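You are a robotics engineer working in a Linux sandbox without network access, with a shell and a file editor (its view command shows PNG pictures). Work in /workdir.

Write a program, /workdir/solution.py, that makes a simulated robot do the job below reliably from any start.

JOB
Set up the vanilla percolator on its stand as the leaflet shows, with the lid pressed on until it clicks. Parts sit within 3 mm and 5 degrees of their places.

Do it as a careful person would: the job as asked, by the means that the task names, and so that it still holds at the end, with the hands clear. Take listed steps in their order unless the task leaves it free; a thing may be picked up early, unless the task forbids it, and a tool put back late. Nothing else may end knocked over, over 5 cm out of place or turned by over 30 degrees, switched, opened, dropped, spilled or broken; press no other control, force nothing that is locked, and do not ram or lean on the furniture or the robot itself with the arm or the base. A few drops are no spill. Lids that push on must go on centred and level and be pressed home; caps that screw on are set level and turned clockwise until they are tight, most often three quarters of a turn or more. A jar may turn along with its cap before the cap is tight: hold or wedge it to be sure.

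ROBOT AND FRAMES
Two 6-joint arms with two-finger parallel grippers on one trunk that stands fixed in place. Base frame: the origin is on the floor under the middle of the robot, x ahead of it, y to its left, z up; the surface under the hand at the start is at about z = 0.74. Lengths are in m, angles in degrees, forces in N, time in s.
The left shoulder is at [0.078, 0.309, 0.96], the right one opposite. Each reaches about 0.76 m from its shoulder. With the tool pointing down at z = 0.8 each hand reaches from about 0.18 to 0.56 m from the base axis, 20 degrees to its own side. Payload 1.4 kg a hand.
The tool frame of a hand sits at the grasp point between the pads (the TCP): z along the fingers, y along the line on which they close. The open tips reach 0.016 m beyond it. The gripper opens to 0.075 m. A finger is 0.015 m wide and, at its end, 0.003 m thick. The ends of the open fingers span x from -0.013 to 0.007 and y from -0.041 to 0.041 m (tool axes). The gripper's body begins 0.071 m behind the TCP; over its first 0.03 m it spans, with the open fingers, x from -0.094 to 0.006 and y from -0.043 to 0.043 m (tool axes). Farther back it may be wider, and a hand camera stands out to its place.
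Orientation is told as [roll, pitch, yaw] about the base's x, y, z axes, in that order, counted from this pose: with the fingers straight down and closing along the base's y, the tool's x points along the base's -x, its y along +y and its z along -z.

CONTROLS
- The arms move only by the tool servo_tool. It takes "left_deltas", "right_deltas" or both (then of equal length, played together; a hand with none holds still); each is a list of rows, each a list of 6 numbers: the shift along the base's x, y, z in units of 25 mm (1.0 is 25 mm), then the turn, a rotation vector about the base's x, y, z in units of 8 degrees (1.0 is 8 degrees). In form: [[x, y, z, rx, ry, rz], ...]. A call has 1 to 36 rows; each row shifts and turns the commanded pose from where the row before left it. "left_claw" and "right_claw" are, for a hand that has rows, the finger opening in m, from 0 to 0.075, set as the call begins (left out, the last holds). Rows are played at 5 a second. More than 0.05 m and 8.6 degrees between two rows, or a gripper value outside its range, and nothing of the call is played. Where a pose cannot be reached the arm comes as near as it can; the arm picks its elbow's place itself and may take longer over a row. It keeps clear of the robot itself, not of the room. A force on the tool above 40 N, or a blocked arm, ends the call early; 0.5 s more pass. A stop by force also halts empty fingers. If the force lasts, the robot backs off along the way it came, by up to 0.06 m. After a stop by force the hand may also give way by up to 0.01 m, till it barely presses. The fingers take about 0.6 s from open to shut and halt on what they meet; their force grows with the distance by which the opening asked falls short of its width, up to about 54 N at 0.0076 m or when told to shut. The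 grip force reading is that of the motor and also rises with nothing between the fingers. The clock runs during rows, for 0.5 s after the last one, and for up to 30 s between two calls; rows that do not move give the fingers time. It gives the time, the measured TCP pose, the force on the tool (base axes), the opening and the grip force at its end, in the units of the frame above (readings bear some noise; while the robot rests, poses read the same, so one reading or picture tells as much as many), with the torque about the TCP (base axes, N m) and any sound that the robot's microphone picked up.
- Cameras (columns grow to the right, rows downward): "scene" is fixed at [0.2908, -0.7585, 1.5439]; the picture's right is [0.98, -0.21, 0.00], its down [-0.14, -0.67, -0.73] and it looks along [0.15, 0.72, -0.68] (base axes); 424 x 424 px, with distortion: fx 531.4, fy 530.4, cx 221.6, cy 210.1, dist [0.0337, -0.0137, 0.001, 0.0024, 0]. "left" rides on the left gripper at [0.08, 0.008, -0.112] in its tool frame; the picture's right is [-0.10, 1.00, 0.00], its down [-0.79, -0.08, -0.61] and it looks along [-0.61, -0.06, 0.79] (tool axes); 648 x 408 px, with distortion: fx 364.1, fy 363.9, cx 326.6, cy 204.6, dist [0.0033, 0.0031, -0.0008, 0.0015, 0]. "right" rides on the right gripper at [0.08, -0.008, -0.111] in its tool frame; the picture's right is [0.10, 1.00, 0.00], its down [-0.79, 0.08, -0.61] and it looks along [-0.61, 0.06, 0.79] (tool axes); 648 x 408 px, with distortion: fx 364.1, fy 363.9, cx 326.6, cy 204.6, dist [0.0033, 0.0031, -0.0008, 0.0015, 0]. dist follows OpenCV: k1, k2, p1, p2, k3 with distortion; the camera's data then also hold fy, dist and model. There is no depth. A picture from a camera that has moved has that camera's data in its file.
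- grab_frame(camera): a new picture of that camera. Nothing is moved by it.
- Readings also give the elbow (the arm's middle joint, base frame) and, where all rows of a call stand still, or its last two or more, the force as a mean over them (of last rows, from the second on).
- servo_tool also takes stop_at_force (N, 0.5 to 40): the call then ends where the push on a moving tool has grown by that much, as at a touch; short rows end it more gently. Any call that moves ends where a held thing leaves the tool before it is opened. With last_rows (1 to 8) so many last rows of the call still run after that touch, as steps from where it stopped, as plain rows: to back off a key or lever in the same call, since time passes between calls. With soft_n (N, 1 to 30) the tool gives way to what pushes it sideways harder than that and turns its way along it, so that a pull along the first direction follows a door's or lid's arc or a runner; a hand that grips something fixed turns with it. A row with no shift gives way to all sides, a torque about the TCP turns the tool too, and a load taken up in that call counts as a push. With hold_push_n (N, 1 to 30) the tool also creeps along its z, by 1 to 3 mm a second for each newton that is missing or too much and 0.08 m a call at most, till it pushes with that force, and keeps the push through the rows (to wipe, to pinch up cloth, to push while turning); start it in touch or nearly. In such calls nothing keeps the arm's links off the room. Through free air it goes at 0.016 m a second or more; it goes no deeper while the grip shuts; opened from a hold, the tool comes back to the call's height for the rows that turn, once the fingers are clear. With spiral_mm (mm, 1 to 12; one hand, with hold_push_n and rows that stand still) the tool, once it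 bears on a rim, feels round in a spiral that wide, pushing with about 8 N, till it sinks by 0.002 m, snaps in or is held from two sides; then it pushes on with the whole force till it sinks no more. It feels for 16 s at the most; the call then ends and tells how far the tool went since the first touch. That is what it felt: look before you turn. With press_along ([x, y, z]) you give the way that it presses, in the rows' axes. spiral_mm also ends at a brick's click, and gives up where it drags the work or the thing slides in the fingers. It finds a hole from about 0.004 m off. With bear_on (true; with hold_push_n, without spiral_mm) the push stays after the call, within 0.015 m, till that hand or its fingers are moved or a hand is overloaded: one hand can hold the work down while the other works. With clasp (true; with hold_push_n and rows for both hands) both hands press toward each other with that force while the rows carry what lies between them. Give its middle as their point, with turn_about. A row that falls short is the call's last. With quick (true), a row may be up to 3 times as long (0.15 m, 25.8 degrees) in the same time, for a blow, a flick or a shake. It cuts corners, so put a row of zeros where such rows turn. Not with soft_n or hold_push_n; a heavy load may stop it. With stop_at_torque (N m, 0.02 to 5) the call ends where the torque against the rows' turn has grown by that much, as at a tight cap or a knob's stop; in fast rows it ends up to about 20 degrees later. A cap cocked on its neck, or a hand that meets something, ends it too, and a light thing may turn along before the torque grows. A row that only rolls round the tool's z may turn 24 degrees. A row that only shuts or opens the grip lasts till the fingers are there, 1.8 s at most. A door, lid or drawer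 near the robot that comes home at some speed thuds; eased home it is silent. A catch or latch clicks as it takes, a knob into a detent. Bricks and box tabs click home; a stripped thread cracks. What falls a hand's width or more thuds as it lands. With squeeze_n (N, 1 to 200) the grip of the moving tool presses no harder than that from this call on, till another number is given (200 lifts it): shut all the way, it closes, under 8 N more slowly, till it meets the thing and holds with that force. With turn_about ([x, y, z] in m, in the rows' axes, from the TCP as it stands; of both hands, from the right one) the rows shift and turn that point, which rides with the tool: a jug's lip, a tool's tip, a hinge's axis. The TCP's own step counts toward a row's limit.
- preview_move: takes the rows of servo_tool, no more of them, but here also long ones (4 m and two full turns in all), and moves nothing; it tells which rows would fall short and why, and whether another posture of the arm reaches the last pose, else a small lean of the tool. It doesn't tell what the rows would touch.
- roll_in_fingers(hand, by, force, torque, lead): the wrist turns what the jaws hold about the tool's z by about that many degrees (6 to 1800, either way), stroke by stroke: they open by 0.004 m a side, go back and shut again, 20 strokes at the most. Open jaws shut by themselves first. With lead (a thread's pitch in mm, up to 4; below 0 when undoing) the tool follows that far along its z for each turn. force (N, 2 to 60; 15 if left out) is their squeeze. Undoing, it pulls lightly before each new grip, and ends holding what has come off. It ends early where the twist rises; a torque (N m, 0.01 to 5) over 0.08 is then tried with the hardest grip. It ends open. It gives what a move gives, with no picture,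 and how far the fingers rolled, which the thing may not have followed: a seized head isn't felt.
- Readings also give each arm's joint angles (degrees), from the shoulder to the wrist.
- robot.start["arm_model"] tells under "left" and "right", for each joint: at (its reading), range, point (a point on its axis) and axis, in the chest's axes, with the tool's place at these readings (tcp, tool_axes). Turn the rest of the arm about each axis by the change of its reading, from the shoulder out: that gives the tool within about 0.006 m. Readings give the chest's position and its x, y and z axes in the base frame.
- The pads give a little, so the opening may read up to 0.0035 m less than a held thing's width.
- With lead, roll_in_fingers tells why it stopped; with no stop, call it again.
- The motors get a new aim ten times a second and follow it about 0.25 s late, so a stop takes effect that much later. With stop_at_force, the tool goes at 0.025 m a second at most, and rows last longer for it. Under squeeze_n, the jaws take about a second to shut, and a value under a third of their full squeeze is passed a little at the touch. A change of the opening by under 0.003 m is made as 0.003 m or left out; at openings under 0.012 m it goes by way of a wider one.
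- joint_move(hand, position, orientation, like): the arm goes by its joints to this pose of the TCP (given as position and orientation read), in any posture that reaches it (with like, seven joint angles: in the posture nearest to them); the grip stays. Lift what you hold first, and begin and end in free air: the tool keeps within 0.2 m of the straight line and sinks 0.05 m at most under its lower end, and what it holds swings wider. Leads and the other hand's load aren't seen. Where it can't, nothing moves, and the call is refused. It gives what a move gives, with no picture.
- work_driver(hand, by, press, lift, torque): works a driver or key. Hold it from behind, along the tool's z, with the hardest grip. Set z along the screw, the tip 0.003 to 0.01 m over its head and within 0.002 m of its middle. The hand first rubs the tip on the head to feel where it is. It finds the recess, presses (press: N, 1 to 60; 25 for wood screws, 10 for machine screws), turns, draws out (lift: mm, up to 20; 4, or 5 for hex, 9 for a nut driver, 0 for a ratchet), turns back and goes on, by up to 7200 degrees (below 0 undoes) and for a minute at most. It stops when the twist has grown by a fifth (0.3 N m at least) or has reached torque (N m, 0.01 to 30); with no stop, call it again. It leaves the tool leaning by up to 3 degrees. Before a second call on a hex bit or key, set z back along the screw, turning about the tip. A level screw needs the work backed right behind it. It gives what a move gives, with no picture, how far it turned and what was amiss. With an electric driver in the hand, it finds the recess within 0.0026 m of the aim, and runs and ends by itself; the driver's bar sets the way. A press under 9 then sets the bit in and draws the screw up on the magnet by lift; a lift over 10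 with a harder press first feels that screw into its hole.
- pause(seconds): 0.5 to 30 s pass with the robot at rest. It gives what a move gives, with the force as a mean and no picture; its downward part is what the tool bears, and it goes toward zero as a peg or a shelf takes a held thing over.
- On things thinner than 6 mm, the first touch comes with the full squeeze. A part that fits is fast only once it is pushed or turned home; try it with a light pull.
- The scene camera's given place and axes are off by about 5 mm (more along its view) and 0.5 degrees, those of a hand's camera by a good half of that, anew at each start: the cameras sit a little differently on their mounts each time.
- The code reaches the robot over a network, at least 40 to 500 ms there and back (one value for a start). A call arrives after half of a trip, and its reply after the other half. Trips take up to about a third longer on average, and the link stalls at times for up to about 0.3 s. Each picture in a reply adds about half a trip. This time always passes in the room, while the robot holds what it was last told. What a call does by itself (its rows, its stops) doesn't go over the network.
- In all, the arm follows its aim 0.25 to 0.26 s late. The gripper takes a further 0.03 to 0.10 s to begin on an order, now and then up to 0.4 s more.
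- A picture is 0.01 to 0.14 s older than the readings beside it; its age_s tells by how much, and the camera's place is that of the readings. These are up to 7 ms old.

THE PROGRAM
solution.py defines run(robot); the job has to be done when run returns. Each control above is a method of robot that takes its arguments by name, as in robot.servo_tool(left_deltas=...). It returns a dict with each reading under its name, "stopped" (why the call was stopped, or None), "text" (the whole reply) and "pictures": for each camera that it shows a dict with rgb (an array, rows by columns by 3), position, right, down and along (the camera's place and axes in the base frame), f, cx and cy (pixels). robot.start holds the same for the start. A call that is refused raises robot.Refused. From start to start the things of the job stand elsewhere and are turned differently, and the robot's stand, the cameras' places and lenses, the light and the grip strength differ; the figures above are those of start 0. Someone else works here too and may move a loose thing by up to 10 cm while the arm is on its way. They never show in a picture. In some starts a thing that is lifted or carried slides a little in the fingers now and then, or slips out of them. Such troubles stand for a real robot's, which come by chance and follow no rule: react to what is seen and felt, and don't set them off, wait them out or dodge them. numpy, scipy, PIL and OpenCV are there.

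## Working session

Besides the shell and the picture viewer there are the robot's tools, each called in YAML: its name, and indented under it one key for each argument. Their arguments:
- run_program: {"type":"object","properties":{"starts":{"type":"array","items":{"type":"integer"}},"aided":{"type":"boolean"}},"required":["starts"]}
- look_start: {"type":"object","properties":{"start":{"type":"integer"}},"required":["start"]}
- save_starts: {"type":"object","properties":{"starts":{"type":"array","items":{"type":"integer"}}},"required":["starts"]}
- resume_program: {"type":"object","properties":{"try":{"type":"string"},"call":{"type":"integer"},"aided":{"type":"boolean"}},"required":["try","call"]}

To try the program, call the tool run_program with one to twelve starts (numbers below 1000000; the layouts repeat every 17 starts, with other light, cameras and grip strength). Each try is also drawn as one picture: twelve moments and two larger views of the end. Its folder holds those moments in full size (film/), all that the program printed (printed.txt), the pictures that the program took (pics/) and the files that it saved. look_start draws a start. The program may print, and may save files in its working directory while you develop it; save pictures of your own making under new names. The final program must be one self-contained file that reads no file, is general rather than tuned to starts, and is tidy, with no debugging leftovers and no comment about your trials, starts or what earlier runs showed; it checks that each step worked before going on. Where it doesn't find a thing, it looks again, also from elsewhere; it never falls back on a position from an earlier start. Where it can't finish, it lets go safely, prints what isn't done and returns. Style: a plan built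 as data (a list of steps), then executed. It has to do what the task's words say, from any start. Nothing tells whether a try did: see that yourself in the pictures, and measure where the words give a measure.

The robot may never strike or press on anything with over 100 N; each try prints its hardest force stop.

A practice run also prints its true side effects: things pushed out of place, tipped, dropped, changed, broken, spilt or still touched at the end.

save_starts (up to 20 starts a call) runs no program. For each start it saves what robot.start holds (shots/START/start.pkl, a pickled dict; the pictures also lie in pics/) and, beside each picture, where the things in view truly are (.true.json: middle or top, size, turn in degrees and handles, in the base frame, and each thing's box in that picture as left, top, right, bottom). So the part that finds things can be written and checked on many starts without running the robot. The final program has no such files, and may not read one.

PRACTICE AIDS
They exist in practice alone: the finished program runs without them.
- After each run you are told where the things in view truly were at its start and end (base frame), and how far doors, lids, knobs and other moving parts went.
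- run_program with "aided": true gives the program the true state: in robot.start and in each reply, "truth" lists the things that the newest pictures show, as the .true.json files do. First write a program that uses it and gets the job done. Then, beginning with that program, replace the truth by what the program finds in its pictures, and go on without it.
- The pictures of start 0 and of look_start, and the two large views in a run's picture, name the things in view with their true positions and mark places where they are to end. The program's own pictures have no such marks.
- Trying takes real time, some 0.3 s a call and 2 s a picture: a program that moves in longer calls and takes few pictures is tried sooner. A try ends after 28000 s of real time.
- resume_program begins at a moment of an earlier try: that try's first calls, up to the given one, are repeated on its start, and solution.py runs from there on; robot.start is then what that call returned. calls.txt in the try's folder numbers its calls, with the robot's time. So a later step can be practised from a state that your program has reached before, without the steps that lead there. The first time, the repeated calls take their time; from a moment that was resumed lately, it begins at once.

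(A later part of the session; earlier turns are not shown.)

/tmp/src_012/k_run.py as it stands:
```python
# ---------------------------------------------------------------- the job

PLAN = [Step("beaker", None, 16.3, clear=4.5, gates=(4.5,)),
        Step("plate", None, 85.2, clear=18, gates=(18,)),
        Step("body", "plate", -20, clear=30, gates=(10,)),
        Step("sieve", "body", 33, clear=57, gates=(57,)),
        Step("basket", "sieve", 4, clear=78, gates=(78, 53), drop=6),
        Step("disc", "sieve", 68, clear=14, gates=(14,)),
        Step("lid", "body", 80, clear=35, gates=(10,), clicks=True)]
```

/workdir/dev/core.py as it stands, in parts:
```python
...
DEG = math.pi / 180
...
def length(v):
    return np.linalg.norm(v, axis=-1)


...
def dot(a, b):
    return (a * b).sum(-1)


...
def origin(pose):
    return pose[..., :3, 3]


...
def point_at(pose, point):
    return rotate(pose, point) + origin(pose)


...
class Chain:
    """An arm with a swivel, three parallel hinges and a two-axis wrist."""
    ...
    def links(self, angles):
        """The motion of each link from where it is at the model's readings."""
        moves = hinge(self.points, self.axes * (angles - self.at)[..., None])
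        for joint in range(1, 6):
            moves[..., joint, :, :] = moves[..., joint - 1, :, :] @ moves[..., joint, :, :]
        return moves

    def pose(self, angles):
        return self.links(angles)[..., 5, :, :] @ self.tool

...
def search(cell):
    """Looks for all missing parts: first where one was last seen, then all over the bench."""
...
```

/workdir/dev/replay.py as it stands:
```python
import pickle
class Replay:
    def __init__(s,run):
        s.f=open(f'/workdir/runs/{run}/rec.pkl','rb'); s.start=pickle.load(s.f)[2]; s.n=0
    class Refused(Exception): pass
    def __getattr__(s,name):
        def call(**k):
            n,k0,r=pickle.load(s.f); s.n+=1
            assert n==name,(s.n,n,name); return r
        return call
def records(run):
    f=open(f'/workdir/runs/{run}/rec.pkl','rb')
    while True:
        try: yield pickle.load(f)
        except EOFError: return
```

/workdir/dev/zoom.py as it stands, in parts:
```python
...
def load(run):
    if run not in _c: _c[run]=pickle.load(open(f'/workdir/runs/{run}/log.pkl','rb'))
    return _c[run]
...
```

```bash
cd /workdir && cat src/j_work.py src/k_run.py
```

```text
# ---------------------------------------------------------------- handling the parts

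SQUEEZE = 30


def take(cell, move):
    """Grips a part and lifts it clear."""
    side, name, width = move.side, move.hold.name, move.hold.width

    def grasp(share=0):
        return shifted(cell.places[name] @ inverse(move.hold.grip), share * move.way_in)

    ahead = axis_of(grasp()) - grasp()[:3, 0]
    view = look_at(cell, side, middle_of(name, cell.places[name]), 0.25, 58 * DEG,
                   heading=math.atan2(ahead[1], ahead[0]))
    views = [view] if view else []
    if view:
        review(cell, view)
        if sight_rest(cell, name, views) > 6 * MM:
            raise Trouble(f"the {name} has shifted")
    cell.travel(side, grasp(1), wide(width))
    cell.settle(side, grasp(1), 3 * MM, 4 * MM, 3 * MM)
    away = cell.tool(side)
    try:
        for share in (0.3, 0):
            views.append(cell.look(side))
            review(cell, views[-1])
            pose = cell.places[name]
            if sight_rest(cell, name, views[-1:]) > 5 * MM:
                raise Trouble(f"the {name} has shifted")
            cell.places[name] = refit(name, pose, views).pose
            cell.glide(side, grasp(share), 5 * MM, 3)
            cell.settle(side, grasp(share), 1.5 * MM, (1.2 + 6 * share) * MM, 2 * MM)
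        if not width - 7.5 * MM < cell.grip(side, 0, squeeze_n=SQUEEZE) < width + 7.5 * MM:
            cell.grip(side, wide(width))
            cell.lose(name)
            raise Trouble(f"the fingers missed the {name}")
    except Trouble:
        cell.glide(side, away)
        raise
    pose, cell.sounds = cell.places.pop(name), []
    cell.holds[side] = Hold(name, inverse(cell.tool(side)) @ pose, cell.opening(side))
    rise = LIFT
    if length(origin(pose)[:2]) < 20 * MM:
        rise = max(rise, (origin(seat_of(cell, name)) - origin(pose))[2] + SEATS[name].clear * MM + 8 * MM)
    lifted = shifted(cell.tool(side), UP * rise)
    cell.trim(side, np.r_[UP * 2 * LOAD_SAG, 0, 0, 0])
    cell.glide(side, lifted, 4 * MM)
    sight_load(cell, side, [cell.look(side)])


def post_observer(cell, side, name, pose):
    """Brings the other hand's camera to where it sees a part from the side. Tells whether it is there."""
    mate, point = other(side), point_at(pose, [0, 0, 10 * MM])
    own = unit((point - origin(cell.calibration.camera(side, cell.reading(side)))) * [1, 1, 0])
    across = np.cross(UP, own) * np.sign(dot(np.cross(UP, own), point - cell.shoulder(mate)))
    blockers = [(shape, place) for shape, place in cell.blockers(mate) if shape is not SHAPES[name]]
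    tool = cell.vantage(mate, point, 0.26, 28 * DEG, subject=(SHAPES[name], pose, blockers),
                        heading=math.atan2(across[1], across[0]), pull=2)
    if tool is None or cell.route(mate, tool) is None:
        return False
    cell.travel(mate, tool, OPEN)
    return True


class Descent:
    """A held part on its way down to its seat, or to a resting place if one is given."""

    def __init__(self, cell, side, release, seat, rest=None):
        self.cell, self.side, self.seat, self.rest, self.eyes = cell, side, seat, rest, [side]
        self.hold = cell.holds[side]
        self.rotation, self.way_out, self.drop = release

    def place(self):
        return seat_of(self.cell, self.hold.name) if self.rest is None else self.rest

    def goal(self, height):
        """The tool's pose with the part that far over its place. Past the last opening it makes for the middle."""
        gates = np.array(self.seat.gates or [0]) * MM
        aim = np.clip(height, 0, gates.max())
        position = point_at(self.place(), UP * aim) + UP * (height - aim)
        if self.seat.onto and height < gates.min():
            position[:2] *= 0.5 + 0.5 * aim / gates.min()
        return frame(position, self.rotation) @ inverse(self.hold.grip)

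    def tip(self):
        return origin(self.hold.grip)

    def height(self):
        return point_at(self.cell.tool(self.side), self.tip())[2] - origin(self.place())[2]

    def views(self):
        """Fresh views, placed by the part on which this one is to sit."""
        cell, onto = self.cell, self.seat.onto
        views = [cell.look(side) for side in self.eyes]
        if onto:
            fit = track(onto, cell.places[onto], about_middle(onto, 0.8, 1), views)
            if fit.quality > 0.45:
                cell.places[onto] = fit.pose
                for view, camera in zip(views, fit.cameras):
                    view.pose, view.doubt = camera, spread(0.1, 0.02)
            elif fit.quality < 0.2 and fit.shown.sum() > 80:
                cell.lose(onto)
                raise Trouble(f"the {onto} is no longer in its seat")
        return views

    def hover(self, height, across):
        self.cell.glide(self.side, self.goal(height), 4 * MM, 3)
        self.cell.settle(self.side, self.goal(height), across, 1.5 * MM, 2.5 * MM, self.tip())

    def sink(self, height):
        """Goes down to a height, easing the part past a rim that it meets. Tells whether it got there."""
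        cell, side, goal = self.cell, self.side, self.goal(height)
        cell.glide(side, goal, 3 * MM, 3)
        for nudge in range(6):
            miss = cell.miss(side, goal, self.tip())
            if self.height() < max(height + 2.8 * MM, self.drop + 2.2 * MM):
                cell.trim(side, miss * [0.5, 0.5, 0.7, 0, 0, 0])
                return True
            stir = rotate(spin(2.4 * nudge), [0.5 * MM * nudge, 0, 0])
            cell.trim(side, np.r_[1.3 * miss[:2], -0.8 * MM, 0, 0, 0])
            cell.glide(side, shifted(goal, stir), rows=3)
        return False

    def sink_by_stages(self, height):
        top = self.height()
        stages = np.linspace(top, height, 1 + math.ceil(abs(top - height) / (15 * MM)))[1:]
        return all(self.sink(stage) for stage in stages)

    def lower(self):
        """Takes the part from over its place down to it, measuring before each opening."""
        for gate in np.array(self.seat.gates) * MM:
            if gate > self.drop:
                if self.height() > gate + 16 * MM and not self.sink_by_stages(gate + 12 * MM):
                    return False
                self.hover(gate + 4 * MM, 1.5 * MM)
                sight_load(self.cell, self.side, self.views())
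                self.cell.settle(self.side, self.goal(gate + 4 * MM), 0.8 * MM, 2 * MM, 3 * MM, self.tip(), 4)
                if not self.sink(max(gate - 4.5 * MM, self.drop - MM)):
                    return False
        return self.sink_by_stages(self.drop - MM)

    def enter(self):
        """Brings the part over its place and down into it."""
        cell, side, name = self.cell, self.side, self.hold.name
        top = self.seat.clear * MM + HOVER
        cell.park(other(side))
        cell.travel(side, self.goal(top + 4 * MM))
        cell.settle(side, self.goal(top + 4 * MM), 3 * MM, 5 * MM, 5 * MM, self.tip())
        if self.seat.gates and post_observer(cell, side, name, cell.tool(side) @ self.hold.grip):
            self.eyes.append(other(side))
        for _ in range(4):
            if not sight_load(cell, side, self.views()) and self.rest is None:
                raise Trouble(f"cannot see how the {name} sits in the fingers")
            self.hover(top - 5 * MM, 1.5 * MM)
            try:
                if self.lower():
                    return
            except Trouble:
                self.back_out(top)
                raise
            self.back_out(top)
        raise Trouble(f"the {name} does not go in")

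    def back_out(self, top):
        """Goes straight up again, with the part or, if it has slipped, without it."""
        cell, side = self.cell, self.side
        if not cell.holds[side]:
            cell.grip(side, loose(self.hold.width))
        cell.trim(side, np.r_[UP * 5 * MM, 0, 0, 0])
        cell.glide(side, shifted(cell.tool(side), UP * max(0, top + 6 * MM - self.height())), 4 * MM)

    def run(self):
        """Sets the part down, lets go and measures where it has come to rest."""
        cell, side, name = self.cell, self.side, self.hold.name
        self.enter()
        tool = cell.tool(side)
        cell.places[name], cell.holds[side] = shifted(tool @ self.hold.grip, -UP * self.height()), None
        cell.grip(side, loose(self.hold.width))
        cell.trim(side, np.r_[UP * 4 * MM, 0, 0, 0])
        cell.glide(side, shifted(tool, self.way_out), 5 * MM)
        sight_rest(cell, name, self.views())


def set_down(cell, side, wish=None):
    """Leaves a held part on free ground; if it can be, in the pose that is wished."""
    hold = cell.holds[side]
    for rest in ([] if wish is None else [wish]) + free_rests(cell, hold.name, cell.tool(side) @ hold.grip):
        seat = Seat(clear=30, gates=(10,)) if hold.name == "body" and tilt_of(rest) < 45 * DEG else Seat()
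        release = best_release(cell, side, rest, seat)
        if release:
            return Descent(cell, side, release, seat, rest).run()
    raise Trouble(f"there is no place to set the {hold.name} down")


def empty_hands(cell):
    for side in SIDES:
        if cell.holds[side]:
            set_down(cell, side)


def present_stances(cell, name):
    """The stances round a part as it rests now."""
    if name == "basket" and 45 * DEG < tilt_of(cell.places[name]) < 135 * DEG:
        check_ends(cell)
    return Stances(cell, name, cell.places[name])


def relay(cell, start, end):
    """Puts a part where it can be gripped in a way that suits its seat. Tells whether there was such a place."""
    move = best_relay(cell, start, end)
    if move:
        take(cell, move)
        set_down(cell, move.side, move.goal)
    return bool(move)


def fetch(cell, name):
    """Takes a part up in a grip with which it can be put in its seat, and returns the hand."""
    empty_hands(cell)
    for _ in range(4):
        start, end = present_stances(cell, name), seat_stances(cell, name)
        move = best_move(start, end)
        if move:
            take(cell, move)
            return move.side
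        if not relay(cell, start, end):
            break
    raise Trouble(f"no hand can bring the {name} to its seat")
# ---------------------------------------------------------------- pressing

# The arm is soft, so a command straight down would push at a slant and tip the percolator over.
# Each joint is therefore offset by just what its share of the wanted force takes.
JOINT_STIFFNESS = np.array([80, 80, 80, 10, 10, 10.0])  # N m per radian
FINGERTIP = np.array([5, 0, 16]) * MM
LID_TOP = 43.4 * MM
PRESS_FORCES = np.arange(4, 37, 4)


def clicked(cell):
    return any(word in sound for sound in cell.sounds for word in ("snap", "click"))


def pressing_stance(cell):
    """The hand and the most upright tool pose with which both fingertips rest on the lid, beside its knob."""
    top = point_at(cell.places["lid"], UP * LID_TOP)
    for lean in np.arange(20, 50, 2) * DEG:
        for side in sides_near(cell, top):
            ahead = unit((top - cell.shoulder(side)) * [1, 1, 0])
            tool = tool_pose(top - 12 * MM * ahead, lean, math.atan2(ahead[1], ahead[0])) @ frame(-FINGERTIP)
            if cell.posture(side, np.array([tool, shifted(tool, UP * 22 * MM)]))[1].min() > 4 * DEG:
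                return side, tool, ahead
    raise Impasse("no hand reaches the top of the lid")


def push(cell, side, direction):
    """Pushes with the fingertips, harder step by step, till a click is heard or they start to wander."""
    chain, base, touch = cell.chains[side], inverse(cell.calibration.world_from_base()), cell.tool(side)
    angles = chain.solve(cell.reading(side))[0]
    links = chain.links(angles)
    levers = point_at(base @ touch, FINGERTIP) - point_at(links, chain.points)
    give = dot(np.cross(levers, rotate(base, direction)), rotate(links, chain.axes)) / JOINT_STIFFNESS
    reached = 0
    for force in PRESS_FORCES:
        cell.play(side, chain.pose(angles + np.outer(np.linspace(reached, force, 5)[1:], give)))
        reached = force
        if clicked(cell) or length(cell.miss(side, touch, FINGERTIP)[:2]) > 5 * MM:
            break
    cell.play(side, chain.pose(angles + np.outer(np.linspace(reached, 0, 12)[1:], give)))


# ---------------------------------------------------------------- the job

ATTEMPTS = 7


def make_way(cell):
    """Sets forward any part that the growing percolator would put out of reach."""
    empty_hands(cell)
    for index, name in enumerate(SEATS):
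        if index and length(middle_of(name, cell.places[name])[:2]) < 0.2:
            with cell.supposing({below: seat_of(cell, below) for below in list(SEATS)[:index]}):
                end = seat_stances(cell, name)
                shut_in = not best_move(Stances(cell, name, cell.places[name]), end, COST_LIMIT / 2)
            if shut_in:
                relay(cell, present_stances(cell, name), end)


def install(cell, name):
    """Puts a part in its seat."""
    if not in_seat(cell, name):
        side = cell.holder(name) or fetch(cell, name)
        hold = cell.holds[side]
        hold.tries += 1
        release = best_release(cell, side, frame(origin(seat_of(cell, name))), SEATS[name])
        if not release or hold.tries > 2:
            set_down(cell, side)
            raise Trouble(f"the {name} needs a new grip")
        Descent(cell, side, release, SEATS[name]).run()
        if not in_seat(cell, name):
            raise Trouble(f"the {name} does not sit right")
    if name not in cell.seated:
        cell.seated.append(name)


def views_of_stack(cell):
    views = [look_at(cell, side, middle_of("body", cell.places["body"]) + UP * 0.02, 0.3, 25 * DEG) for side in SIDES]
    return [view for view in views if view]


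def press_lid(cell):
    """Presses the lid down till it clicks."""
    if clicked(cell):
        return
    side, tool, ahead = pressing_stance(cell)
    cell.park(other(side))
    cell.travel(side, shifted(tool, UP * 22 * MM), 28 * MM)
    try:
        for height, across in ((22 * MM, 2.5 * MM), (5 * MM, 1.5 * MM)):
            cell.glide(side, shifted(tool, UP * height), 4 * MM)
            cell.settle(side, shifted(tool, UP * height), across, point=FINGERTIP)
        cell.glide(side, shifted(tool, -UP * 3 * MM), 2 * MM)
        push(cell, side, ahead * math.tan(10 * DEG) - UP)
    finally:
        cell.trims[side] = np.zeros(6)
        cell.glide(side, shifted(tool, UP * 25 * MM), 6 * MM)
    if not clicked(cell):
        sight_rest(cell, "lid", views_of_stack(cell))
        if not in_seat(cell, "lid"):
            cell.unseat("lid")
        raise Trouble("the lid has not clicked")


def inspect(cell):
    """Looks at the finished percolator from both sides."""
    views = views_of_stack(cell)
    for name in ("plate", "body", "lid"):
        sight_rest(cell, name, views)
        if not in_seat(cell, name):
            raise Impasse(f"the {name} is out of its seat")


def withdraw(cell):
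    """Leaves nothing in the hands, and takes them clear of everything."""
    for side in SIDES:
        for action in (set_down, Cell.park) if cell.holds[side] else (Cell.park,):
            try:
                action(cell, side)
            except (Trouble, cell.robot.Refused) as trouble:
                print(f"While withdrawing: {trouble}.")


@dataclass(frozen=True)
class Step:
    text: str
    action: Callable
    parts: tuple = ()


PLAN = [Step("find the parts", search),
        Step("bring hidden parts forward", make_way),
        Step("stand the beaker in the ring", install, ("beaker",)),
        Step("put the bridge plate on the pins", install, ("plate",)),
        Step("hang the body in the plate", install, ("body",)),
        Step("lower the sieve into the body", install, ("sieve",)),
        Step("slide the basket over the stem", install, ("basket",)),
        Step("put the spreader disc on the stem", install, ("disc",)),
        Step("put the lid on", install, ("lid",)),
        Step("press the lid till it clicks", press_lid),
        Step("check the percolator", inspect)]


def execute(cell, plan):
    """Works through the steps, going back to one that has come undone. Returns those that are left."""
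    index, failures = 0, Counter()
    while index < len(plan) and failures[index] < ATTEMPTS:
        step = plan[index]
        try:
            search(cell)
            step.action(cell, *step.parts)
            index += 1
        except (Trouble, cell.robot.Refused) as trouble:
            print(f"Trying to {step.text}: {trouble}.")
            failures[index] += 1
            index = next((number for number in range(index) if not set(plan[number].parts) <= set(cell.seated)), index)
        except Impasse as impasse:
            print(f"Giving up: {impasse}.")
            break
    return plan[index:]


def run(robot):
    cell = Cell(robot)
    left = execute(cell, PLAN)
    withdraw(cell)
    print("Not done: " + "; ".join(step.text for step in left) + "." if left else "The percolator is set up.")
```

```bash
cd /workdir && cat src/a_geom.py src/b_chain.py src/d_models.py && cat dev/t15.py dev/x7.py dev/x4.py dev/log.py dev/lg.sh build.py
```

```text
import math
from collections import Counter
from collections.abc import Callable
from contextlib import contextmanager
from dataclasses import dataclass
from functools import cache

import cv2
import numpy as np
from scipy.spatial import ConvexHull
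from scipy.spatial.transform import Rotation

MM = 0.001
DEG = math.pi / 180
UP = np.array([0.0, 0.0, 1.0])


# ---------------------------------------------------------------- rigid motions
# Poses are 4 x 4 matrices. The helpers also take stacks of them.

def length(v):
    return np.linalg.norm(v, axis=-1)


def unit(v):
    v = np.asarray(v, float)
    return v / np.maximum(length(v), 1e-12)[..., None]


def dot(a, b):
    return (a * b).sum(-1)


def skew(v):
    return np.cross(np.eye(3), np.asarray(v, float)[..., None, :])


def turn(vector):
    """Rotation matrix of a rotation vector in radians."""
    vector = np.asarray(vector, float)
    angle, cross = length(vector)[..., None, None], skew(unit(vector))
    return np.eye(3) + np.sin(angle) * cross + (1 - np.cos(angle)) * cross @ cross


def turn_vector(matrix):
    return Rotation.from_matrix(matrix).as_rotvec()


def frame(position=(0, 0, 0), rotation=np.eye(3)):
    position, rotation = np.asarray(position, float), np.asarray(rotation, float)
    pose = np.zeros(np.broadcast_shapes(position.shape[:-1], rotation.shape[:-2]) + (4, 4))
    pose[..., :3, :3], pose[..., :3, 3], pose[..., 3, 3] = rotation, position, 1
    return pose


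def origin(pose):
    return pose[..., :3, 3]


def axis_of(pose):
    return pose[..., :3, 2]


def rotate(matrix, vector):
    return (matrix[..., :3, :3] @ np.asarray(vector, float)[..., None])[..., 0]


def inverse(pose):
    back = np.swapaxes(pose[..., :3, :3], -1, -2)
    return frame(-rotate(back, origin(pose)), back)


def apply(pose, points):
    """A list of points carried by a pose, or by each pose of a stack."""
    return points @ np.swapaxes(pose[..., :3, :3], -1, -2) + pose[..., None, :3, 3]


def point_at(pose, point):
    return rotate(pose, point) + origin(pose)


def shifted(pose, shift):
    return frame(origin(pose) + shift, pose[..., :3, :3])


def spin(angle):
    """The motion that turns about the z axis."""
    return frame(rotation=turn(np.multiply.outer(angle, UP)))


def hinge(point, vector):
    """The motion that turns by a rotation vector about a point."""
    rotation = turn(vector)
    return frame(point - rotate(rotation, point), rotation)


def nudged(pose, twist):
    """The pose after a small shift and turn, both in its own axes."""
    return pose @ frame(twist[..., :3], turn(twist[..., 3:]))


def twist_between(a, b):
    step = inverse(a) @ b
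    return np.concatenate([origin(step), turn_vector(step[..., :3, :3])], -1)


def between(a, b, share):
    return nudged(a, np.multiply.outer(share, twist_between(a, b)))


def least_turn(a, b):
    """The smallest rotation that takes direction a to direction b."""
    a, b = unit(a), unit(b)
    axis = np.cross(a, b)
    if length(axis) < 1e-9:
        axis = np.cross(a, np.eye(3)[np.argmin(np.abs(a))])
    return turn(unit(axis) * angle_between(a, b))


def angle_between(a, b):
    return np.arccos(np.clip(dot(unit(a), unit(b)), -1, 1))


def angle_about(axis, a, b):
    """The angle by which a has to turn about the axis to point like b."""
    return np.arctan2(dot(np.cross(a, b), axis), dot(a, b) - dot(a, axis) * dot(b, axis))


def wrapped(angle):
    return (angle + math.pi) % (2 * math.pi) - math.pi


def spread(shift, angle):
    """Covariance of a twist from its standard deviations in mm and degrees."""
    return np.diag(np.r_[np.broadcast_to(shift, 3) * MM, np.broadcast_to(angle, 3) * DEG] ** 2)
# ---------------------------------------------------------------- arm kinematics

JOINTS = [0, 1, 3, 4, 5, 6]
FINGERS_DOWN = np.diag([-1.0, 1.0, -1.0])


class Chain:
    """An arm with a swivel, three parallel hinges and a two-axis wrist."""

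    def __init__(self, start, side):
        model = start["arm_model"][side]
        chest = frame(start["chest position"], np.transpose(start["chest axes"]))
        self.at = np.radians(model["at"])[JOINTS]
        self.limits = np.radians(model["range"])[JOINTS]
        self.points = apply(chest, np.array(model["point"])[JOINTS])
        self.axes = unit(rotate(chest, np.array(model["axis"])[JOINTS]))
        self.tool = chest @ frame(model["tcp"], turn(turn_vector(np.transpose(model["tool_axes"]))))
        self.wrist = self.points[4] + self.axes[4] * dot(self.points[5] - self.points[4], self.axes[4])
        ahead = np.cross(self.axes[1], UP)
        self.ahead = unit(ahead * np.sign(dot(ahead, self.wrist - self.points[0])))

    def links(self, angles):
        """The motion of each link from where it is at the model's readings."""
        moves = hinge(self.points, self.axes * (angles - self.at)[..., None])
        for joint in range(1, 6):
            moves[..., joint, :, :] = moves[..., joint - 1, :, :] @ moves[..., joint, :, :]
        return moves

    def pose(self, angles):
        return self.links(angles)[..., 5, :, :] @ self.tool

    def solve(self, pose):
        """Joint angles for a tool pose, and the room left to the nearest limit (below 0: no way)."""
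        points, axes, normal = self.points, self.axes, self.axes[1]
        move = pose @ inverse(self.tool)
        swivel = angle_about(axes[0], self.ahead, point_at(move, self.wrist) - points[0])
        move = hinge(points[0], -np.multiply.outer(swivel, axes[0])) @ move
        roll_axis = rotate(move, axes[5])
        yaw_axis = unit(np.cross(normal, roll_axis)) * np.sign(dot(np.cross(normal, axes[5]), axes[4]))
        pitch = angle_about(normal, axes[4], yaw_axis)
        yaw = angle_about(yaw_axis, rotate(turn(np.multiply.outer(pitch, normal)), axes[5]), roll_axis)
        roll = angle_about(roll_axis, yaw_axis, rotate(move, axes[4]))

        plane = self.ahead + 1j * np.cross(normal, self.ahead)
        upper, fore = (points[2] - points[1]) @ plane, (points[3] - points[2]) @ plane
        span = (point_at(move, self.wrist) - points[1]) @ plane \
            - np.exp(1j * pitch) * ((self.wrist - points[3]) @ plane)
        stretch = (abs(span) ** 2 - abs(upper) ** 2 - abs(fore) ** 2) / (2 * abs(upper * fore))
        bend, first_bend = np.arccos(np.clip(stretch, -1, 1)), np.angle(fore / upper)
        elbow = bend * np.sign(first_bend) - first_bend
        shoulder = np.angle(span / (upper + fore * np.exp(1j * elbow)))
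        senses = np.sign(axes[1:4] @ normal)
        angles = self.at + np.stack([swivel, shoulder * senses[0], elbow * senses[1],
                                     (pitch - shoulder - elbow) * senses[2], yaw, roll], -1)
        middle = self.limits.mean(1)
        angles = middle + wrapped(angles - middle)
        room = np.minimum(angles - self.limits[:, 0], self.limits[:, 1] - angles).min(-1)
        return angles, np.minimum(room, np.where(stretch < 1, (bend - 12 * DEG) / 2, -stretch))
# ---------------------------------------------------------------- the kit, the bench and the hands
# The world frame is that of the stand: its origin lies under the ring's middle, on the board's top.

WORLD = np.eye(4)
TABLE_LEVEL = -8 * MM
POST = [(0, 16.5), (6.93, 16.5, "|"), (6.93, 85.4, "o"), (3.42, 85.4, "|"), (3.42, 100.2, "o"),
        (1.5, 103.2, "o"), (0, 103.2)]
BOARD = slab(oblong(20, 280, 640, 11.1), -8, 0, drawn=[0], step=12 * MM)
STAND = [slab(oblong(0, 98.4, 148.4, 3), 0, 15.3, drawn=[15.3], step=7 * MM),
         slab(oblong(0, 99.8, 149.8, 3), 3.6, 14.3, drawn=[3.6], step=7 * MM),
         Lathe([(24.75, 16.5, "o"), (30, 16.5, "o"), (30, 20.8, "o"), (24.75, 20.8, "o")]),
         Lathe(POST, (0, 55.1, 0)), Lathe(POST, (0, -55.1, 0))]
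LABEL = slab([(-102.9, 50.2), (-115.3, 50.2), (-115.3, -50.2), (-102.9, -50.2)], 0, 0.3,
             drawn=[0.3], step=7 * MM)
CUP = Lathe([(20, 0, "o|"), (20, 32, "o"), (16.5, 32, "o"), (16.5, 0)], (-50, 245.3, 0))
PEDESTAL = Lathe([(0, 0), (14, 0, "o"), (14, 7, "o"), (0, 7)], (70.5, -140.2, 0))
RAILS = [box((55, 105), (y - 3, y + 3), (0, 7)) for y in (165, 235)]
RIG = Shape(BOARD, LABEL, *STAND, CUP, PEDESTAL)
GROUND = Shape(BOARD, box((-400, 600), (-800, 800), (-60, -8)), PEDESTAL, *RAILS)
FIXTURES = Shape(*STAND, CUP)
NEIGHBOURS = Shape(
    Block([(x, y, z) for y in (-250, 270) for x, z in ((180, -8), (270, 265), (420, -8))]),  # leaflet
    Block([(x, y, -8) for x in (32, 150) for y in (412, 650)]
          + [(x, y, 45) for x in (58, 120) for y in (470, 600)]),  # the heap of cloth
    box((-500, 500), (-900, -458), (100, 154)),  # side table
    box((-500, 500), (-900, -505), (-60, 228)))  # its frame and what stands on it

PLATE_OUTLINE = [(sense * x, sense * y) for sense in (1, -1) for x, y in
                 [(27.8, -4.7), (27.8, 4.7), (10.5, 61.7), (4.1, 66.8), (-4.1, 66.8), (-10.5, 61.7)]]
SHAPES = {
    "beaker": Shape(Lathe([(0, 0), (23.5, 0), (23.5, 1.7, "o|"), (24.1, 53), (24.35, 55.6, "o"),
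                           (22.2, 55.6, "o"), (22.2, 2), (0, 2)], opaque=False), turned=True),
    "plate": Shape(slab(PLATE_OUTLINE, 0.4, 9.9, drawn=[0.4, 9.9],
                        bores=[(0, 0, 15.85), (0, 55, 3.85), (0, -55, 3.85)])),
    "body": Shape(Lathe([(0, 0), (3.3, 0, "|"), (15.4, 20, "o|"), (15.4, 30), (26, 30.4, "o"),
                         (26, 33, "o|"), (26, 77), (29, 77, "o"), (29, 79.3, "o"), (26, 79.3, "|"),
                         (26, 89.2, "o"), (23.2, 89.2, "o"), (23.2, 33), (0, 33)]), turned=True),
    "sieve": Shape(Lathe([(0, 0), (22.3, 0.3, "o"), (21.7, 3.9, "o"), (5.94, 3.9, "|"),
                          (5.94, 79.1, "o"), (2.66, 82.2, "o"), (0, 82.2)]), turned=True),
    "basket": Shape(Lathe([(6.5, 0, "o"), (22, 0, "o|"), (22, 63.9, "o"), (19.5, 63.9, "o"),
                           (6.8, 63.5, "o")]), turned=True),
    "disc": Shape(Lathe([(6.45, 0, "o"), (22.15, 0, "o"), (22.15, 3, "o"), (12, 3.45, "o|"),
                         (12, 12.06, "o"), (6.45, 12.06, "o")]), turned=True),
    "lid": Shape(Lathe([(26.5, 0, "o"), (29.4, 0, "o|"), (29.4, 43.4, "o"), (8.4, 43.4, "|"),
                        (9.9, 57.3, "o"), (0, 57.3), (0, 40), (26.5, 40)]), turned=True),
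}

# A finger's cross-sections along the tool's z: (z, front x, back x, inner y, outer y).
FINGER = np.array([(16, -5.6, 5.0, 0, 2.7), (8, -13.4, 5.1, 0, 4.2), (-5, -23, 5.2, 0, 6.2),
                   (-20, -39, 5.3, 1.5, 11), (-40, -55.7, 5.5, 2.4, 19.5), (-58, -88, 5.7, 2.9, 26.4),
                   (-71, -94, 5.7, 3, 34)])
OPEN = 75 * MM


def finger_lines(opening):
    """The edges of both fingers that the hand's own camera sees, as solids without a body."""
    z, front, back, inner, outer = FINGER[:-1].T
    lines = []
    for sense in (1, -1):
        inside, outside = sense * (opening / MM / 2 + np.array([inner, outer]))
        lines += [np.c_[back, outside, z], np.c_[front, inside, z],
                  [(back[0], inside[0], z[0]), (back[0], outside[0], z[0])],
                  [(back[0], inside[0], z[0]), (front[0], inside[0], z[0])]]
    corners = [(x, y, z) for x in (-90, -80) for y in (-5, 5) for z in (-150, -140)]
    return Shape(Block(corners, lines, step=2.5 * MM))


@cache
def hand_shape(opening_mm):
    """What a hand hides, a little too large."""
    solids = [box((-96, 8), (-88, 88), (-110, -68)), box((-80, -8), (-35, 35), (-210, -110))]
    for sense in (1, -1):
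        for sections in FINGER[:3], FINGER[2:]:
            solids.append(Block([(x, sense * (opening_mm / 2 + y), z + (z > 10))
                                 for z, front, back, inner, outer in sections
                                 for x in (front - 1.5, back + 0.5) for y in (inner - 0.3, outer + 1)]))
    return Shape(*solids)


@cache
def hand_cloud(opening_mm):
    """Points on a hand, and how much farther than the fingertips each has to stay from things."""
    points = []
    for z in np.r_[16:-20:-4, -20:-72:-8]:
        front, back, inner, outer = (np.interp(-z, -FINGER[:, 0], column) for column in FINGER.T[1:])
        for x in np.linspace(front, back, 2 + int((back - front) / (6 if z > -20 else 12))):
            points += [(x, sense * (opening_mm / 2 + y), z, max(0, -z) / 25)
                       for sense in (1, -1) for y in (inner, outer)]
    span = max(45, opening_mm / 2 + 42)
    points += [(x, y, z, 5) for x in np.linspace(-94, 6, 7) for y in np.linspace(-span, span, 11)
               for z in (-73, -100) if z > -80 or abs(y) == span or x in (-94, 6)]
    points += [(-44, 0, z, 42) for z in (-125, -160, -195)]
    points += [(x, 0, -124, 10) for x in (15, 35, 55)]
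    points += [(80 + 0.61 * back + 0.79 * out, y, -112 - 0.79 * back + 0.61 * out, 4.5)  # the camera
               for back in (-1, 12, 25) for out in (-13, 0, 13) for y in (-21, -7, 7, 21)]
    points = np.array(points) * MM
    return points[:, :3], points[:, 3]
import sys,pickle,re,collections; sys.path.insert(0,'/workdir/dev')
from core import *
from replay import records
np.set_printoptions(precision=0,suppress=True,linewidth=200)
D=pickle.load(open('/workdir/runs/017_start53/out.pkl','rb'))+pickle.load(open('/workdir/runs/017_start55/out.pkl','rb'))
C=collections.Counter(re.sub(r'[-\d.]+','#',t)[:150] for Q,t in D)
for k,v in C.most_common(6): print(v,k)
print([t for Q,t in D if 'body' in t][0][:600])
st=next(records('016_start53'))[2]; ch=Chain(st,'right')
B=[];OK=[]
for Q,t in D:
    m=re.search(r'\(row (\d+): the arm would meet',t)
    if m: n=int(m[1]); B.append(Q[n]); OK+=list(Q[1:n])
    elif 'every row' in t: OK+=list(Q[18:])
B+= [np.radians(q) for q in ([5.0,-24.6,142.3,40.8,85.4,-4.7],[40.3,.7,164,-36.8,110.6,25.9],[-19.5,-1,158,-10.3,78.5,-12.5])]
B=np.array(B);OK=np.array(OK)
def feats(q):
    P=point_at(ch.links(q),ch.points); T=ch.pose(q); cam=point_at(T,[.084,0,-.117]); 
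    def seg(p,a,b): s=np.clip(dot(p-a,b-a)/dot(b-a,b-a),0,1); return length(p-a-s[...,None]*(b-a))
    return dict(cam_up=seg(cam,P[...,1,:],P[...,2,:]),cam_base=seg(cam,P[...,0,:]-[0,0,.06],P[...,0,:]+[0,0,.04]),cam_fore=seg(cam,P[...,2,:],P[...,3,:]),j4_up=seg(P[...,3,:],P[...,1,:],P[...,2,:]),cam=cam,q=q/DEG)
fb=feats(B); fo=feats(OK)
for i in np.argsort(fb['cam_base']): print(fb['q'][i],'camup %.0f base %.0f fore %.0f j4up %.0f'%tuple(fb[k][i]*1e3 for k in('cam_up','cam_base','cam_fore','j4_up')),fb['cam'][i]*1e3)
for k in ('cam_up','cam_base','cam_fore','j4_up'): print(k,np.sort(fo[k])[[0,3,10,30,100]]*1e3)
print(np.sort(fo['q'][:,2])[-5:])
import pickle
def run(robot):
    c=Cell(robot); side='right'; ch=c.chains[side]; rng=np.random.default_rng(int(abs(robot.start['right_position'][0])*1e4))
    q0=np.radians([0,10,110,40,90,0]); qs=ch.solve(c.reading(side))[0]
    c.play(side,ch.pose(np.linspace(qs,q0,20)[1:])); out=[]
    while len(out)<350:
        q=np.radians(rng.uniform([-50,-50,100,-85,35,-112],[75,70,172,85,145,112])); T=ch.pose(q)
        P=point_at(ch.links(q),ch.points); cam=point_at(T,[.084,0,-.117])
        if origin(T)[2]<.745 or origin(T)[0]<.18 or axis_of(T)[2]>.2 or cam[2]<.76 or ch.solve(T)[1]<0: continue
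        Q=np.linspace(q0,q,37); aims=ch.pose(Q); aims[0]=c.aims[side]
        rows=np.c_[np.diff(origin(aims),axis=0)/.025,turn_vector(aims[1:,:3,:3]@np.swapaxes(aims[:-1,:3,:3],1,2))/(8*DEG)]
        try: r=robot.preview_move(right_deltas=rows.tolist()); out.append((Q,r['text']))
        except robot.Refused as e: out.append((Q,'REFUSED %s'%e))
    pickle.dump(out,open('out.pkl','wb'))
import os
def _step(step):
    def action(c,*parts):
        log('=====',step.text); pickle.dump(state_of(c),open('state_%d.pkl'%c.robot.n,'wb')); step.action(c,*parts)
    return Step(step.text,action,step.parts)
for _n in ('take','set_down','check_ends','push'):
    def _w(f,n):
        def g(*a,**k): log('--',n); return f(*a,**k)
        return g
    G[_n]=_w(G[_n],_n)
wrap(G,'best_relay',lambda m,c,a,b:log('RELAY',a.name,m and '%s cost %.1f to %s'%(m.side,m.cost,pose_txt(m.goal))))
print=lambda *a,_p=print:(log('PRINT',*a),_p(*a))
def run(robot):
    robot=Recorder(robot); plan=[_step(s) for s in PLAN]
    if os.path.exists('/workdir/dev/resume.txt'):
        path,first=open('/workdir/dev/resume.txt').read().split(); c=revive(robot,path); plan=plan[int(first):]
    else: c=Cell(robot)
    CELL[0]=c
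    try:
        left=execute(c,plan); withdraw(c)
        print('LEFT' if left else 'DONE',[s.text for s in left[:1]],round(time.time()-_T0),round(time.process_time()))
    except Exception:
        log(traceback.format_exc()); print(traceback.format_exc()[-400:])
_log=open('log.txt','w'); _T0=time.time()
def log(*a):
    _log.write(' '.join(str(x) for x in a)+'\n'); _log.flush()
def mm(v,k=1): return np.array2string(np.asarray(v)*1e3,precision=k,suppress_small=True,floatmode='fixed',separator=' ').replace('  ',' ')
def pose_txt(p): return '%s tilt %.1f'%(mm(origin(p)),tilt_of(p)/DEG)
def wrap(owner,name,after):
    f=owner[name] if isinstance(owner,dict) else getattr(owner,name)
    def g(*a,**k):
        r=f(*a,**k); after(r,*a,**k); return r
    owner.__setitem__(name,g) if isinstance(owner,dict) else setattr(owner,name,g)
G=globals(); CELL=[None]
def _play(self,side,aims,opening=None,_f=Cell.play,**o):
    CELL[0]=self; who=sys._getframe(1).f_code.co_name; who=who if who!='glide' else sys._getframe(2).f_code.co_name
    try: _f(self,side,aims,opening,**o)
    finally:
        r=self.reply; h=self.holds[side]; T=self.tool(side); extra=[l for l in r['text'].splitlines() if ':' in l and not l.startswith(('left','right','time','chest','stop'))]
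        log('#%d t%.0f %s %s n%d'%(self.robot.n,r['time'],side[0],who,len(aims)),(h.name+' '+pose_txt(T@h.grip)) if h else mm(origin(T)),'lag',mm(origin(self.reading(side))-origin(self.aims[side])),'F',r[side+'_wrist_force'],'w%.1f'%(self.opening(side)*1e3),'STOP '+str(r['stopped']) if r['stopped'] else '',*extra)
Cell.play=_play
_fits=open('fits.pkl','wb')
def _track(fit,name,pose,doubt,views,*_):
    who=sys._getframe(2).f_code.co_name
    if not views: return
    log('  #%d %s %s q%.2f m%s/%s'%(CELL[0].robot.n,who,name,fit.quality,fit.matched.round().astype(int),fit.shown),pose_txt(fit.pose),'moved',mm(origin(fit.pose)-origin(pose)),'%.1fdeg'%(angle_between(axis_of(pose),axis_of(fit.pose))/DEG),truth_txt(name,fit.pose))
    pickle.dump((CELL[0].robot.n,who,name,fit.pose,fit.cameras,[dict(v.__dict__,cached={},explained=[],rgb=cv2.imencode('.jpg',v.rgb,[1,95])[1],hand=(round(CELL[0].opening(v.side)/MM),v.hand[1]),blockers=[(key_of(s),p) for s,p in v.blockers]) for v in views]),_fits); _fits.flush()
def key_of(s):
    for k,v in SHAPES.items():
        if v is s: return k
    return 'FIXTURES' if s is FIXTURES else next(k for k in range(80) if hand_shape(k) is s)
NAMES={'beaker':'receiving beaker','plate':'bridge plate','body':'percolator body','sieve':'stemmed sieve','basket':'vanilla basket','disc':'spreader disc','lid':'percolator lid'}
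STAND_AT=[None]
def truth_txt(name,pose):
    R=CELL[0].robot; t=R.truth.get(NAMES[name])
    if STAND_AT[0] is None and 'bridge plate' in R.truth: c=R.truth['bridge plate']['centre']; STAND_AT[0]=np.array([c[0]-.08,c[1]-.2,.748])
    if not t or t['call']<R.n-1 or STAND_AT[0] is None: return ''
    return 'ERR '+mm(middle_of(name,pose)-(np.array(t['centre'])-STAND_AT[0]))+' truetilt %s'%t['tilt']
wrap(G,'track',_track)
wrap(G,'best_move',lambda m,a,b,*x:x or log('move',a.name,m and '%s a%.0f cost %.1f'%(m.side,angle_between(axis_of(inverse(m.hold.grip)),-UP)/DEG,m.cost)))
wrap(G,'identify',lambda h,cell,views:log('identify',len(views),'missing',cell.missing(),'hints',[mm(x,0) for x in h],{k:pose_txt(p) for k,p in cell.places.items() if k not in cell.seated}))
def _tr(self,*a): Exception.__init__(self,*a); log('TROUBLE',*a)
Trouble.__init__=_tr
#!/bin/bash
# lg.sh run pattern before after [count]
grep -m ${5:-1} -B$3 -A$4 -- "$2" /workdir/runs/$1/log.txt | sed 's/truetilt/tt/; s/ \+/ /g; s/\[ /[/g; s/moved/mv/' | cut -c1-${W:-175}
"""python3 build.py [tail]: concatenates src/*.py into dev/core.py, and into solution.py (with a dev tail if one is named)"""
import glob,sys
text='\n\n'.join(open(f).read() for f in sorted(glob.glob('/workdir/src/*.py')))
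open('/workdir/dev/core.py','w').write(text)
if len(sys.argv)>1:
    open('/workdir/solution.py','w').write(text if sys.argv[1]=='final' else text+'\n\n'+''.join(open(f'/workdir/dev/{t}.py').read()+'\n' for t in sys.argv[1:]))
```

```bash
cd /workdir && export OMP_NUM_THREADS=1 OPENBLAS_NUM_THREADS=1 && python3 build.py && cat > dev/t16.py <<'EOF'
import sys,pickle,re,collections; sys.path.insert(0,'/workdir/dev')
from core import *
from replay import records
np.set_printoptions(precision=0,suppress=True,linewidth=200)
D=pickle.load(open('/workdir/runs/017_start53/out.pkl','rb'))+pickle.load(open('/workdir/runs/017_start55/out.pkl','rb'))
st=next(records('016_start53'))[2]; ch=Chain(st,'right')
B=[];OK=[]
for Q,t in D:
    m=re.search(r'\(row (\d+): the arm would meet',t)
    if m: n=int(m[1]); B.append(Q[n]); OK+=list(Q[1:n])
    elif 'every row' in t: OK+=list(Q[1:])
B+= [np.radians(q) for q in ([5.0,-24.6,142.3,40.8,85.4,-4.7],[40.3,.7,164,-36.8,110.6,25.9],[-19.5,-1,158,-10.3,78.5,-12.5])]
B=np.array(B);OK=np.array(OK)
pickle.dump((ch,B,OK),open('/tmp/selfc.pkl','wb'))
print(len(B),len(OK), ch.limits/DEG)
def seg(p,a,b): s=np.clip(dot(p-a,b-a)/dot(b-a,b-a),0,1); return length(p-a-s[...,None]*(b-a))
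for q in B[np.argsort(B[:,2])]:
    P=point_at(ch.links(q),ch.points); T=ch.pose(q); cam=point_at(T,[.084,0,-.117])
    print(q/DEG,'tcp',origin(T)*1e3,'cam',cam*1e3,'j4',P[3]*1e3,'j5',P[4]*1e3,'cu %.0f'%(seg(cam,P[1],P[2])*1e3))
EOF
python3 dev/t16.py | cut -c1-170 | awk 'NR==1 || NR%2==0' | head -90
```

```text
56 24978 [[-148.  173.]
 [ -88.  118.]
 [ -88.   88.]
 [-118.  118.]]
[ 53.  51. 109. -23.  54.  69.] tcp [243. 164. 775.] cam [177.  65. 855.] j4 [279.  -7. 919.] j5 [327.  57. 892.] cu 323
[ 63.  59. 117. -74. 120.  83.] tcp [355. 171. 794.] cam [211. 177. 797.] j4 [207. -15. 854.] j5 [245.  57. 875.] cu 396
[ 38.  45. 120.  67. 107. -54.] tcp [ 216. -281.  810.] cam [ 293. -260.  930.] j4 [317. -97. 927.] j5 [ 290. -119.  850.] cu 191
[-15.  58. 126.  57.  56.  71.] tcp [ 205. -206.  771.] cam [ 311. -235.  864.] j4 [ 337. -373.  850.] j5 [ 293. -362.  780.] cu 229
[ 59.  23. 129. -23. 111.  59.] tcp [320.  88. 845.] cam [179.  64. 864.] j4 [ 210.  -49. 1015.] j5 [ 252.   21. 1000.] cu 373
[-34. -31. 131.  74.  40. -29.] tcp [ 220. -270. 1001.] cam [  92. -324. 1037.] j4 [ 173. -375. 1201.] j5 [ 212. -401. 1131.] cu 57
[ 22.  26. 134.  43.  67. -56.] tcp [ 195. -211.  775.] cam [ 225. -317.  868.] j4 [ 314. -195.  988.] j5 [ 321. -192.  905.] cu 175
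[ 48.   7. 135.  25.  64. -33.] tcp [201. -69. 830.] cam [ 211. -196.  897.] j4 [ 228. -115. 1066.] j5 [ 265.  -74. 1003.] cu 175
[ 50.  10. 137.  59. 124.  11.] tcp [ 201. -265.  871.] cam [ 118. -241.  986.] j4 [ 222. -107. 1047.] j5 [ 224. -105.  963.] cu 57
[ 42. -23. 140.  49. 119.   2.] tcp [ 240. -245.  919.] cam [ 122. -271.  998.] j4 [ 181. -192. 1144.] j5 [ 222. -155. 1081.] cu 60
[-34.  -8. 142.  47.  42. -19.] tcp [ 254. -294.  899.] cam [ 130. -338.  959.] j4 [ 228. -413. 1095.] j5 [ 260. -434. 1021.] cu 60
[  0.  -6. 147.  52. 121.  92.] tcp [ 201. -347.  835.] cam [ 216. -215.  891.] j4 [ 253. -300. 1069.] j5 [ 275. -300.  988.] cu 174
[  1.  15. 148.   9.  65.  -8.] tcp [ 267. -232.  769.] cam [ 171. -293.  857.] j4 [ 278. -297. 1000.] j5 [ 328. -297.  933.] cu 137
[ 30.  28. 150. -40.  58.  43.] tcp [284. -41. 780.] cam [ 175. -118.  836.] j4 [ 245. -194.  950.] j5 [ 314. -154.  922.] cu 233
[-15.  26. 150. -23. 132. -27.] tcp [ 277. -490.  776.] cam [ 177. -411.  842.] j4 [ 263. -355.  957.] j5 [ 330. -373.  909.] cu 186
[ 60.  -9. 151.  52. 113. -83.] tcp [ 211. -251.  863.] cam [ 250. -244. 1001.] j4 [ 149. -147. 1064.] j5 [ 159. -130.  982.] cu 187
[ 39.  10. 152.  19. 113. -20.] tcp [ 228. -263.  784.] cam [ 156. -298.  904.] j4 [ 213. -175. 1005.] j5 [ 243. -150.  931.] cu 99
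[  9.  19. 153. -10. 124.   4.] tcp [ 297. -352.  759.] cam [ 178. -300.  821.] j4 [ 257. -267.  976.] j5 [ 317. -257.  918.] cu 170
[  5.   1. 154.  33.  40. 102.] tcp [ 219. -130.  879.] cam [ 258. -163. 1013.] j4 [ 243. -283. 1027.] j5 [ 272. -281.  948.] cu 222
[ 55.   0. 154. -15.  78. -49.] tcp [238. -39. 824.] cam [ 248. -177.  866.] j4 [ 163. -151. 1029.] j5 [207. -87. 998.] cu 226
[ 33. -16. 157.  33. 112. -70.] tcp [ 244. -300.  846.] cam [ 225. -348.  981.] j4 [ 183. -220. 1059.] j5 [ 223. -194.  990.] cu 161
[ -0. -14. 159.  28. 101. -99.] tcp [ 238. -375.  822.] cam [ 237. -434.  953.] j4 [ 206. -300. 1048.] j5 [ 253. -300.  979.] cu 206
[ 48.   2. 161. -58.  87.  39.] tcp [286.   6. 913.] cam [162. -60. 881.] j4 [ 165. -183. 1007.] j5 [ 219. -122. 1027.] cu 254
[ 22.   8. 163. -14.  47. -98.] tcp [ 263. -128.  786.] cam [ 315. -259.  817.] j4 [ 204. -240.  990.] j5 [ 265. -215.  938.] cu 278
[  6.   4. 164.   2.  51. -89.] tcp [ 239. -209.  769.] cam [ 246. -348.  806.] j4 [ 205. -284.  996.] j5 [ 257. -279.  930.] cu 232
[ 61.  11. 165. -75.  92.   4.] tcp [244.  26. 888.] cam [173. -84. 829.] j4 [ 132. -171.  978.] j5 [ 171. -101. 1003.] cu 259
[-35.  25. 166.  -7.  39.  98.] tcp [ 267. -254.  803.] cam [ 262. -298.  940.] j4 [ 179. -384.  948.] j5 [ 207. -404.  871.] cu 182
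[ 36.  -6. 167. -29.  60. -21.] tcp [235. -87. 827.] cam [ 190. -224.  828.] j4 [ 162. -225. 1010.] j5 [ 228. -177.  990.] cu 185
```

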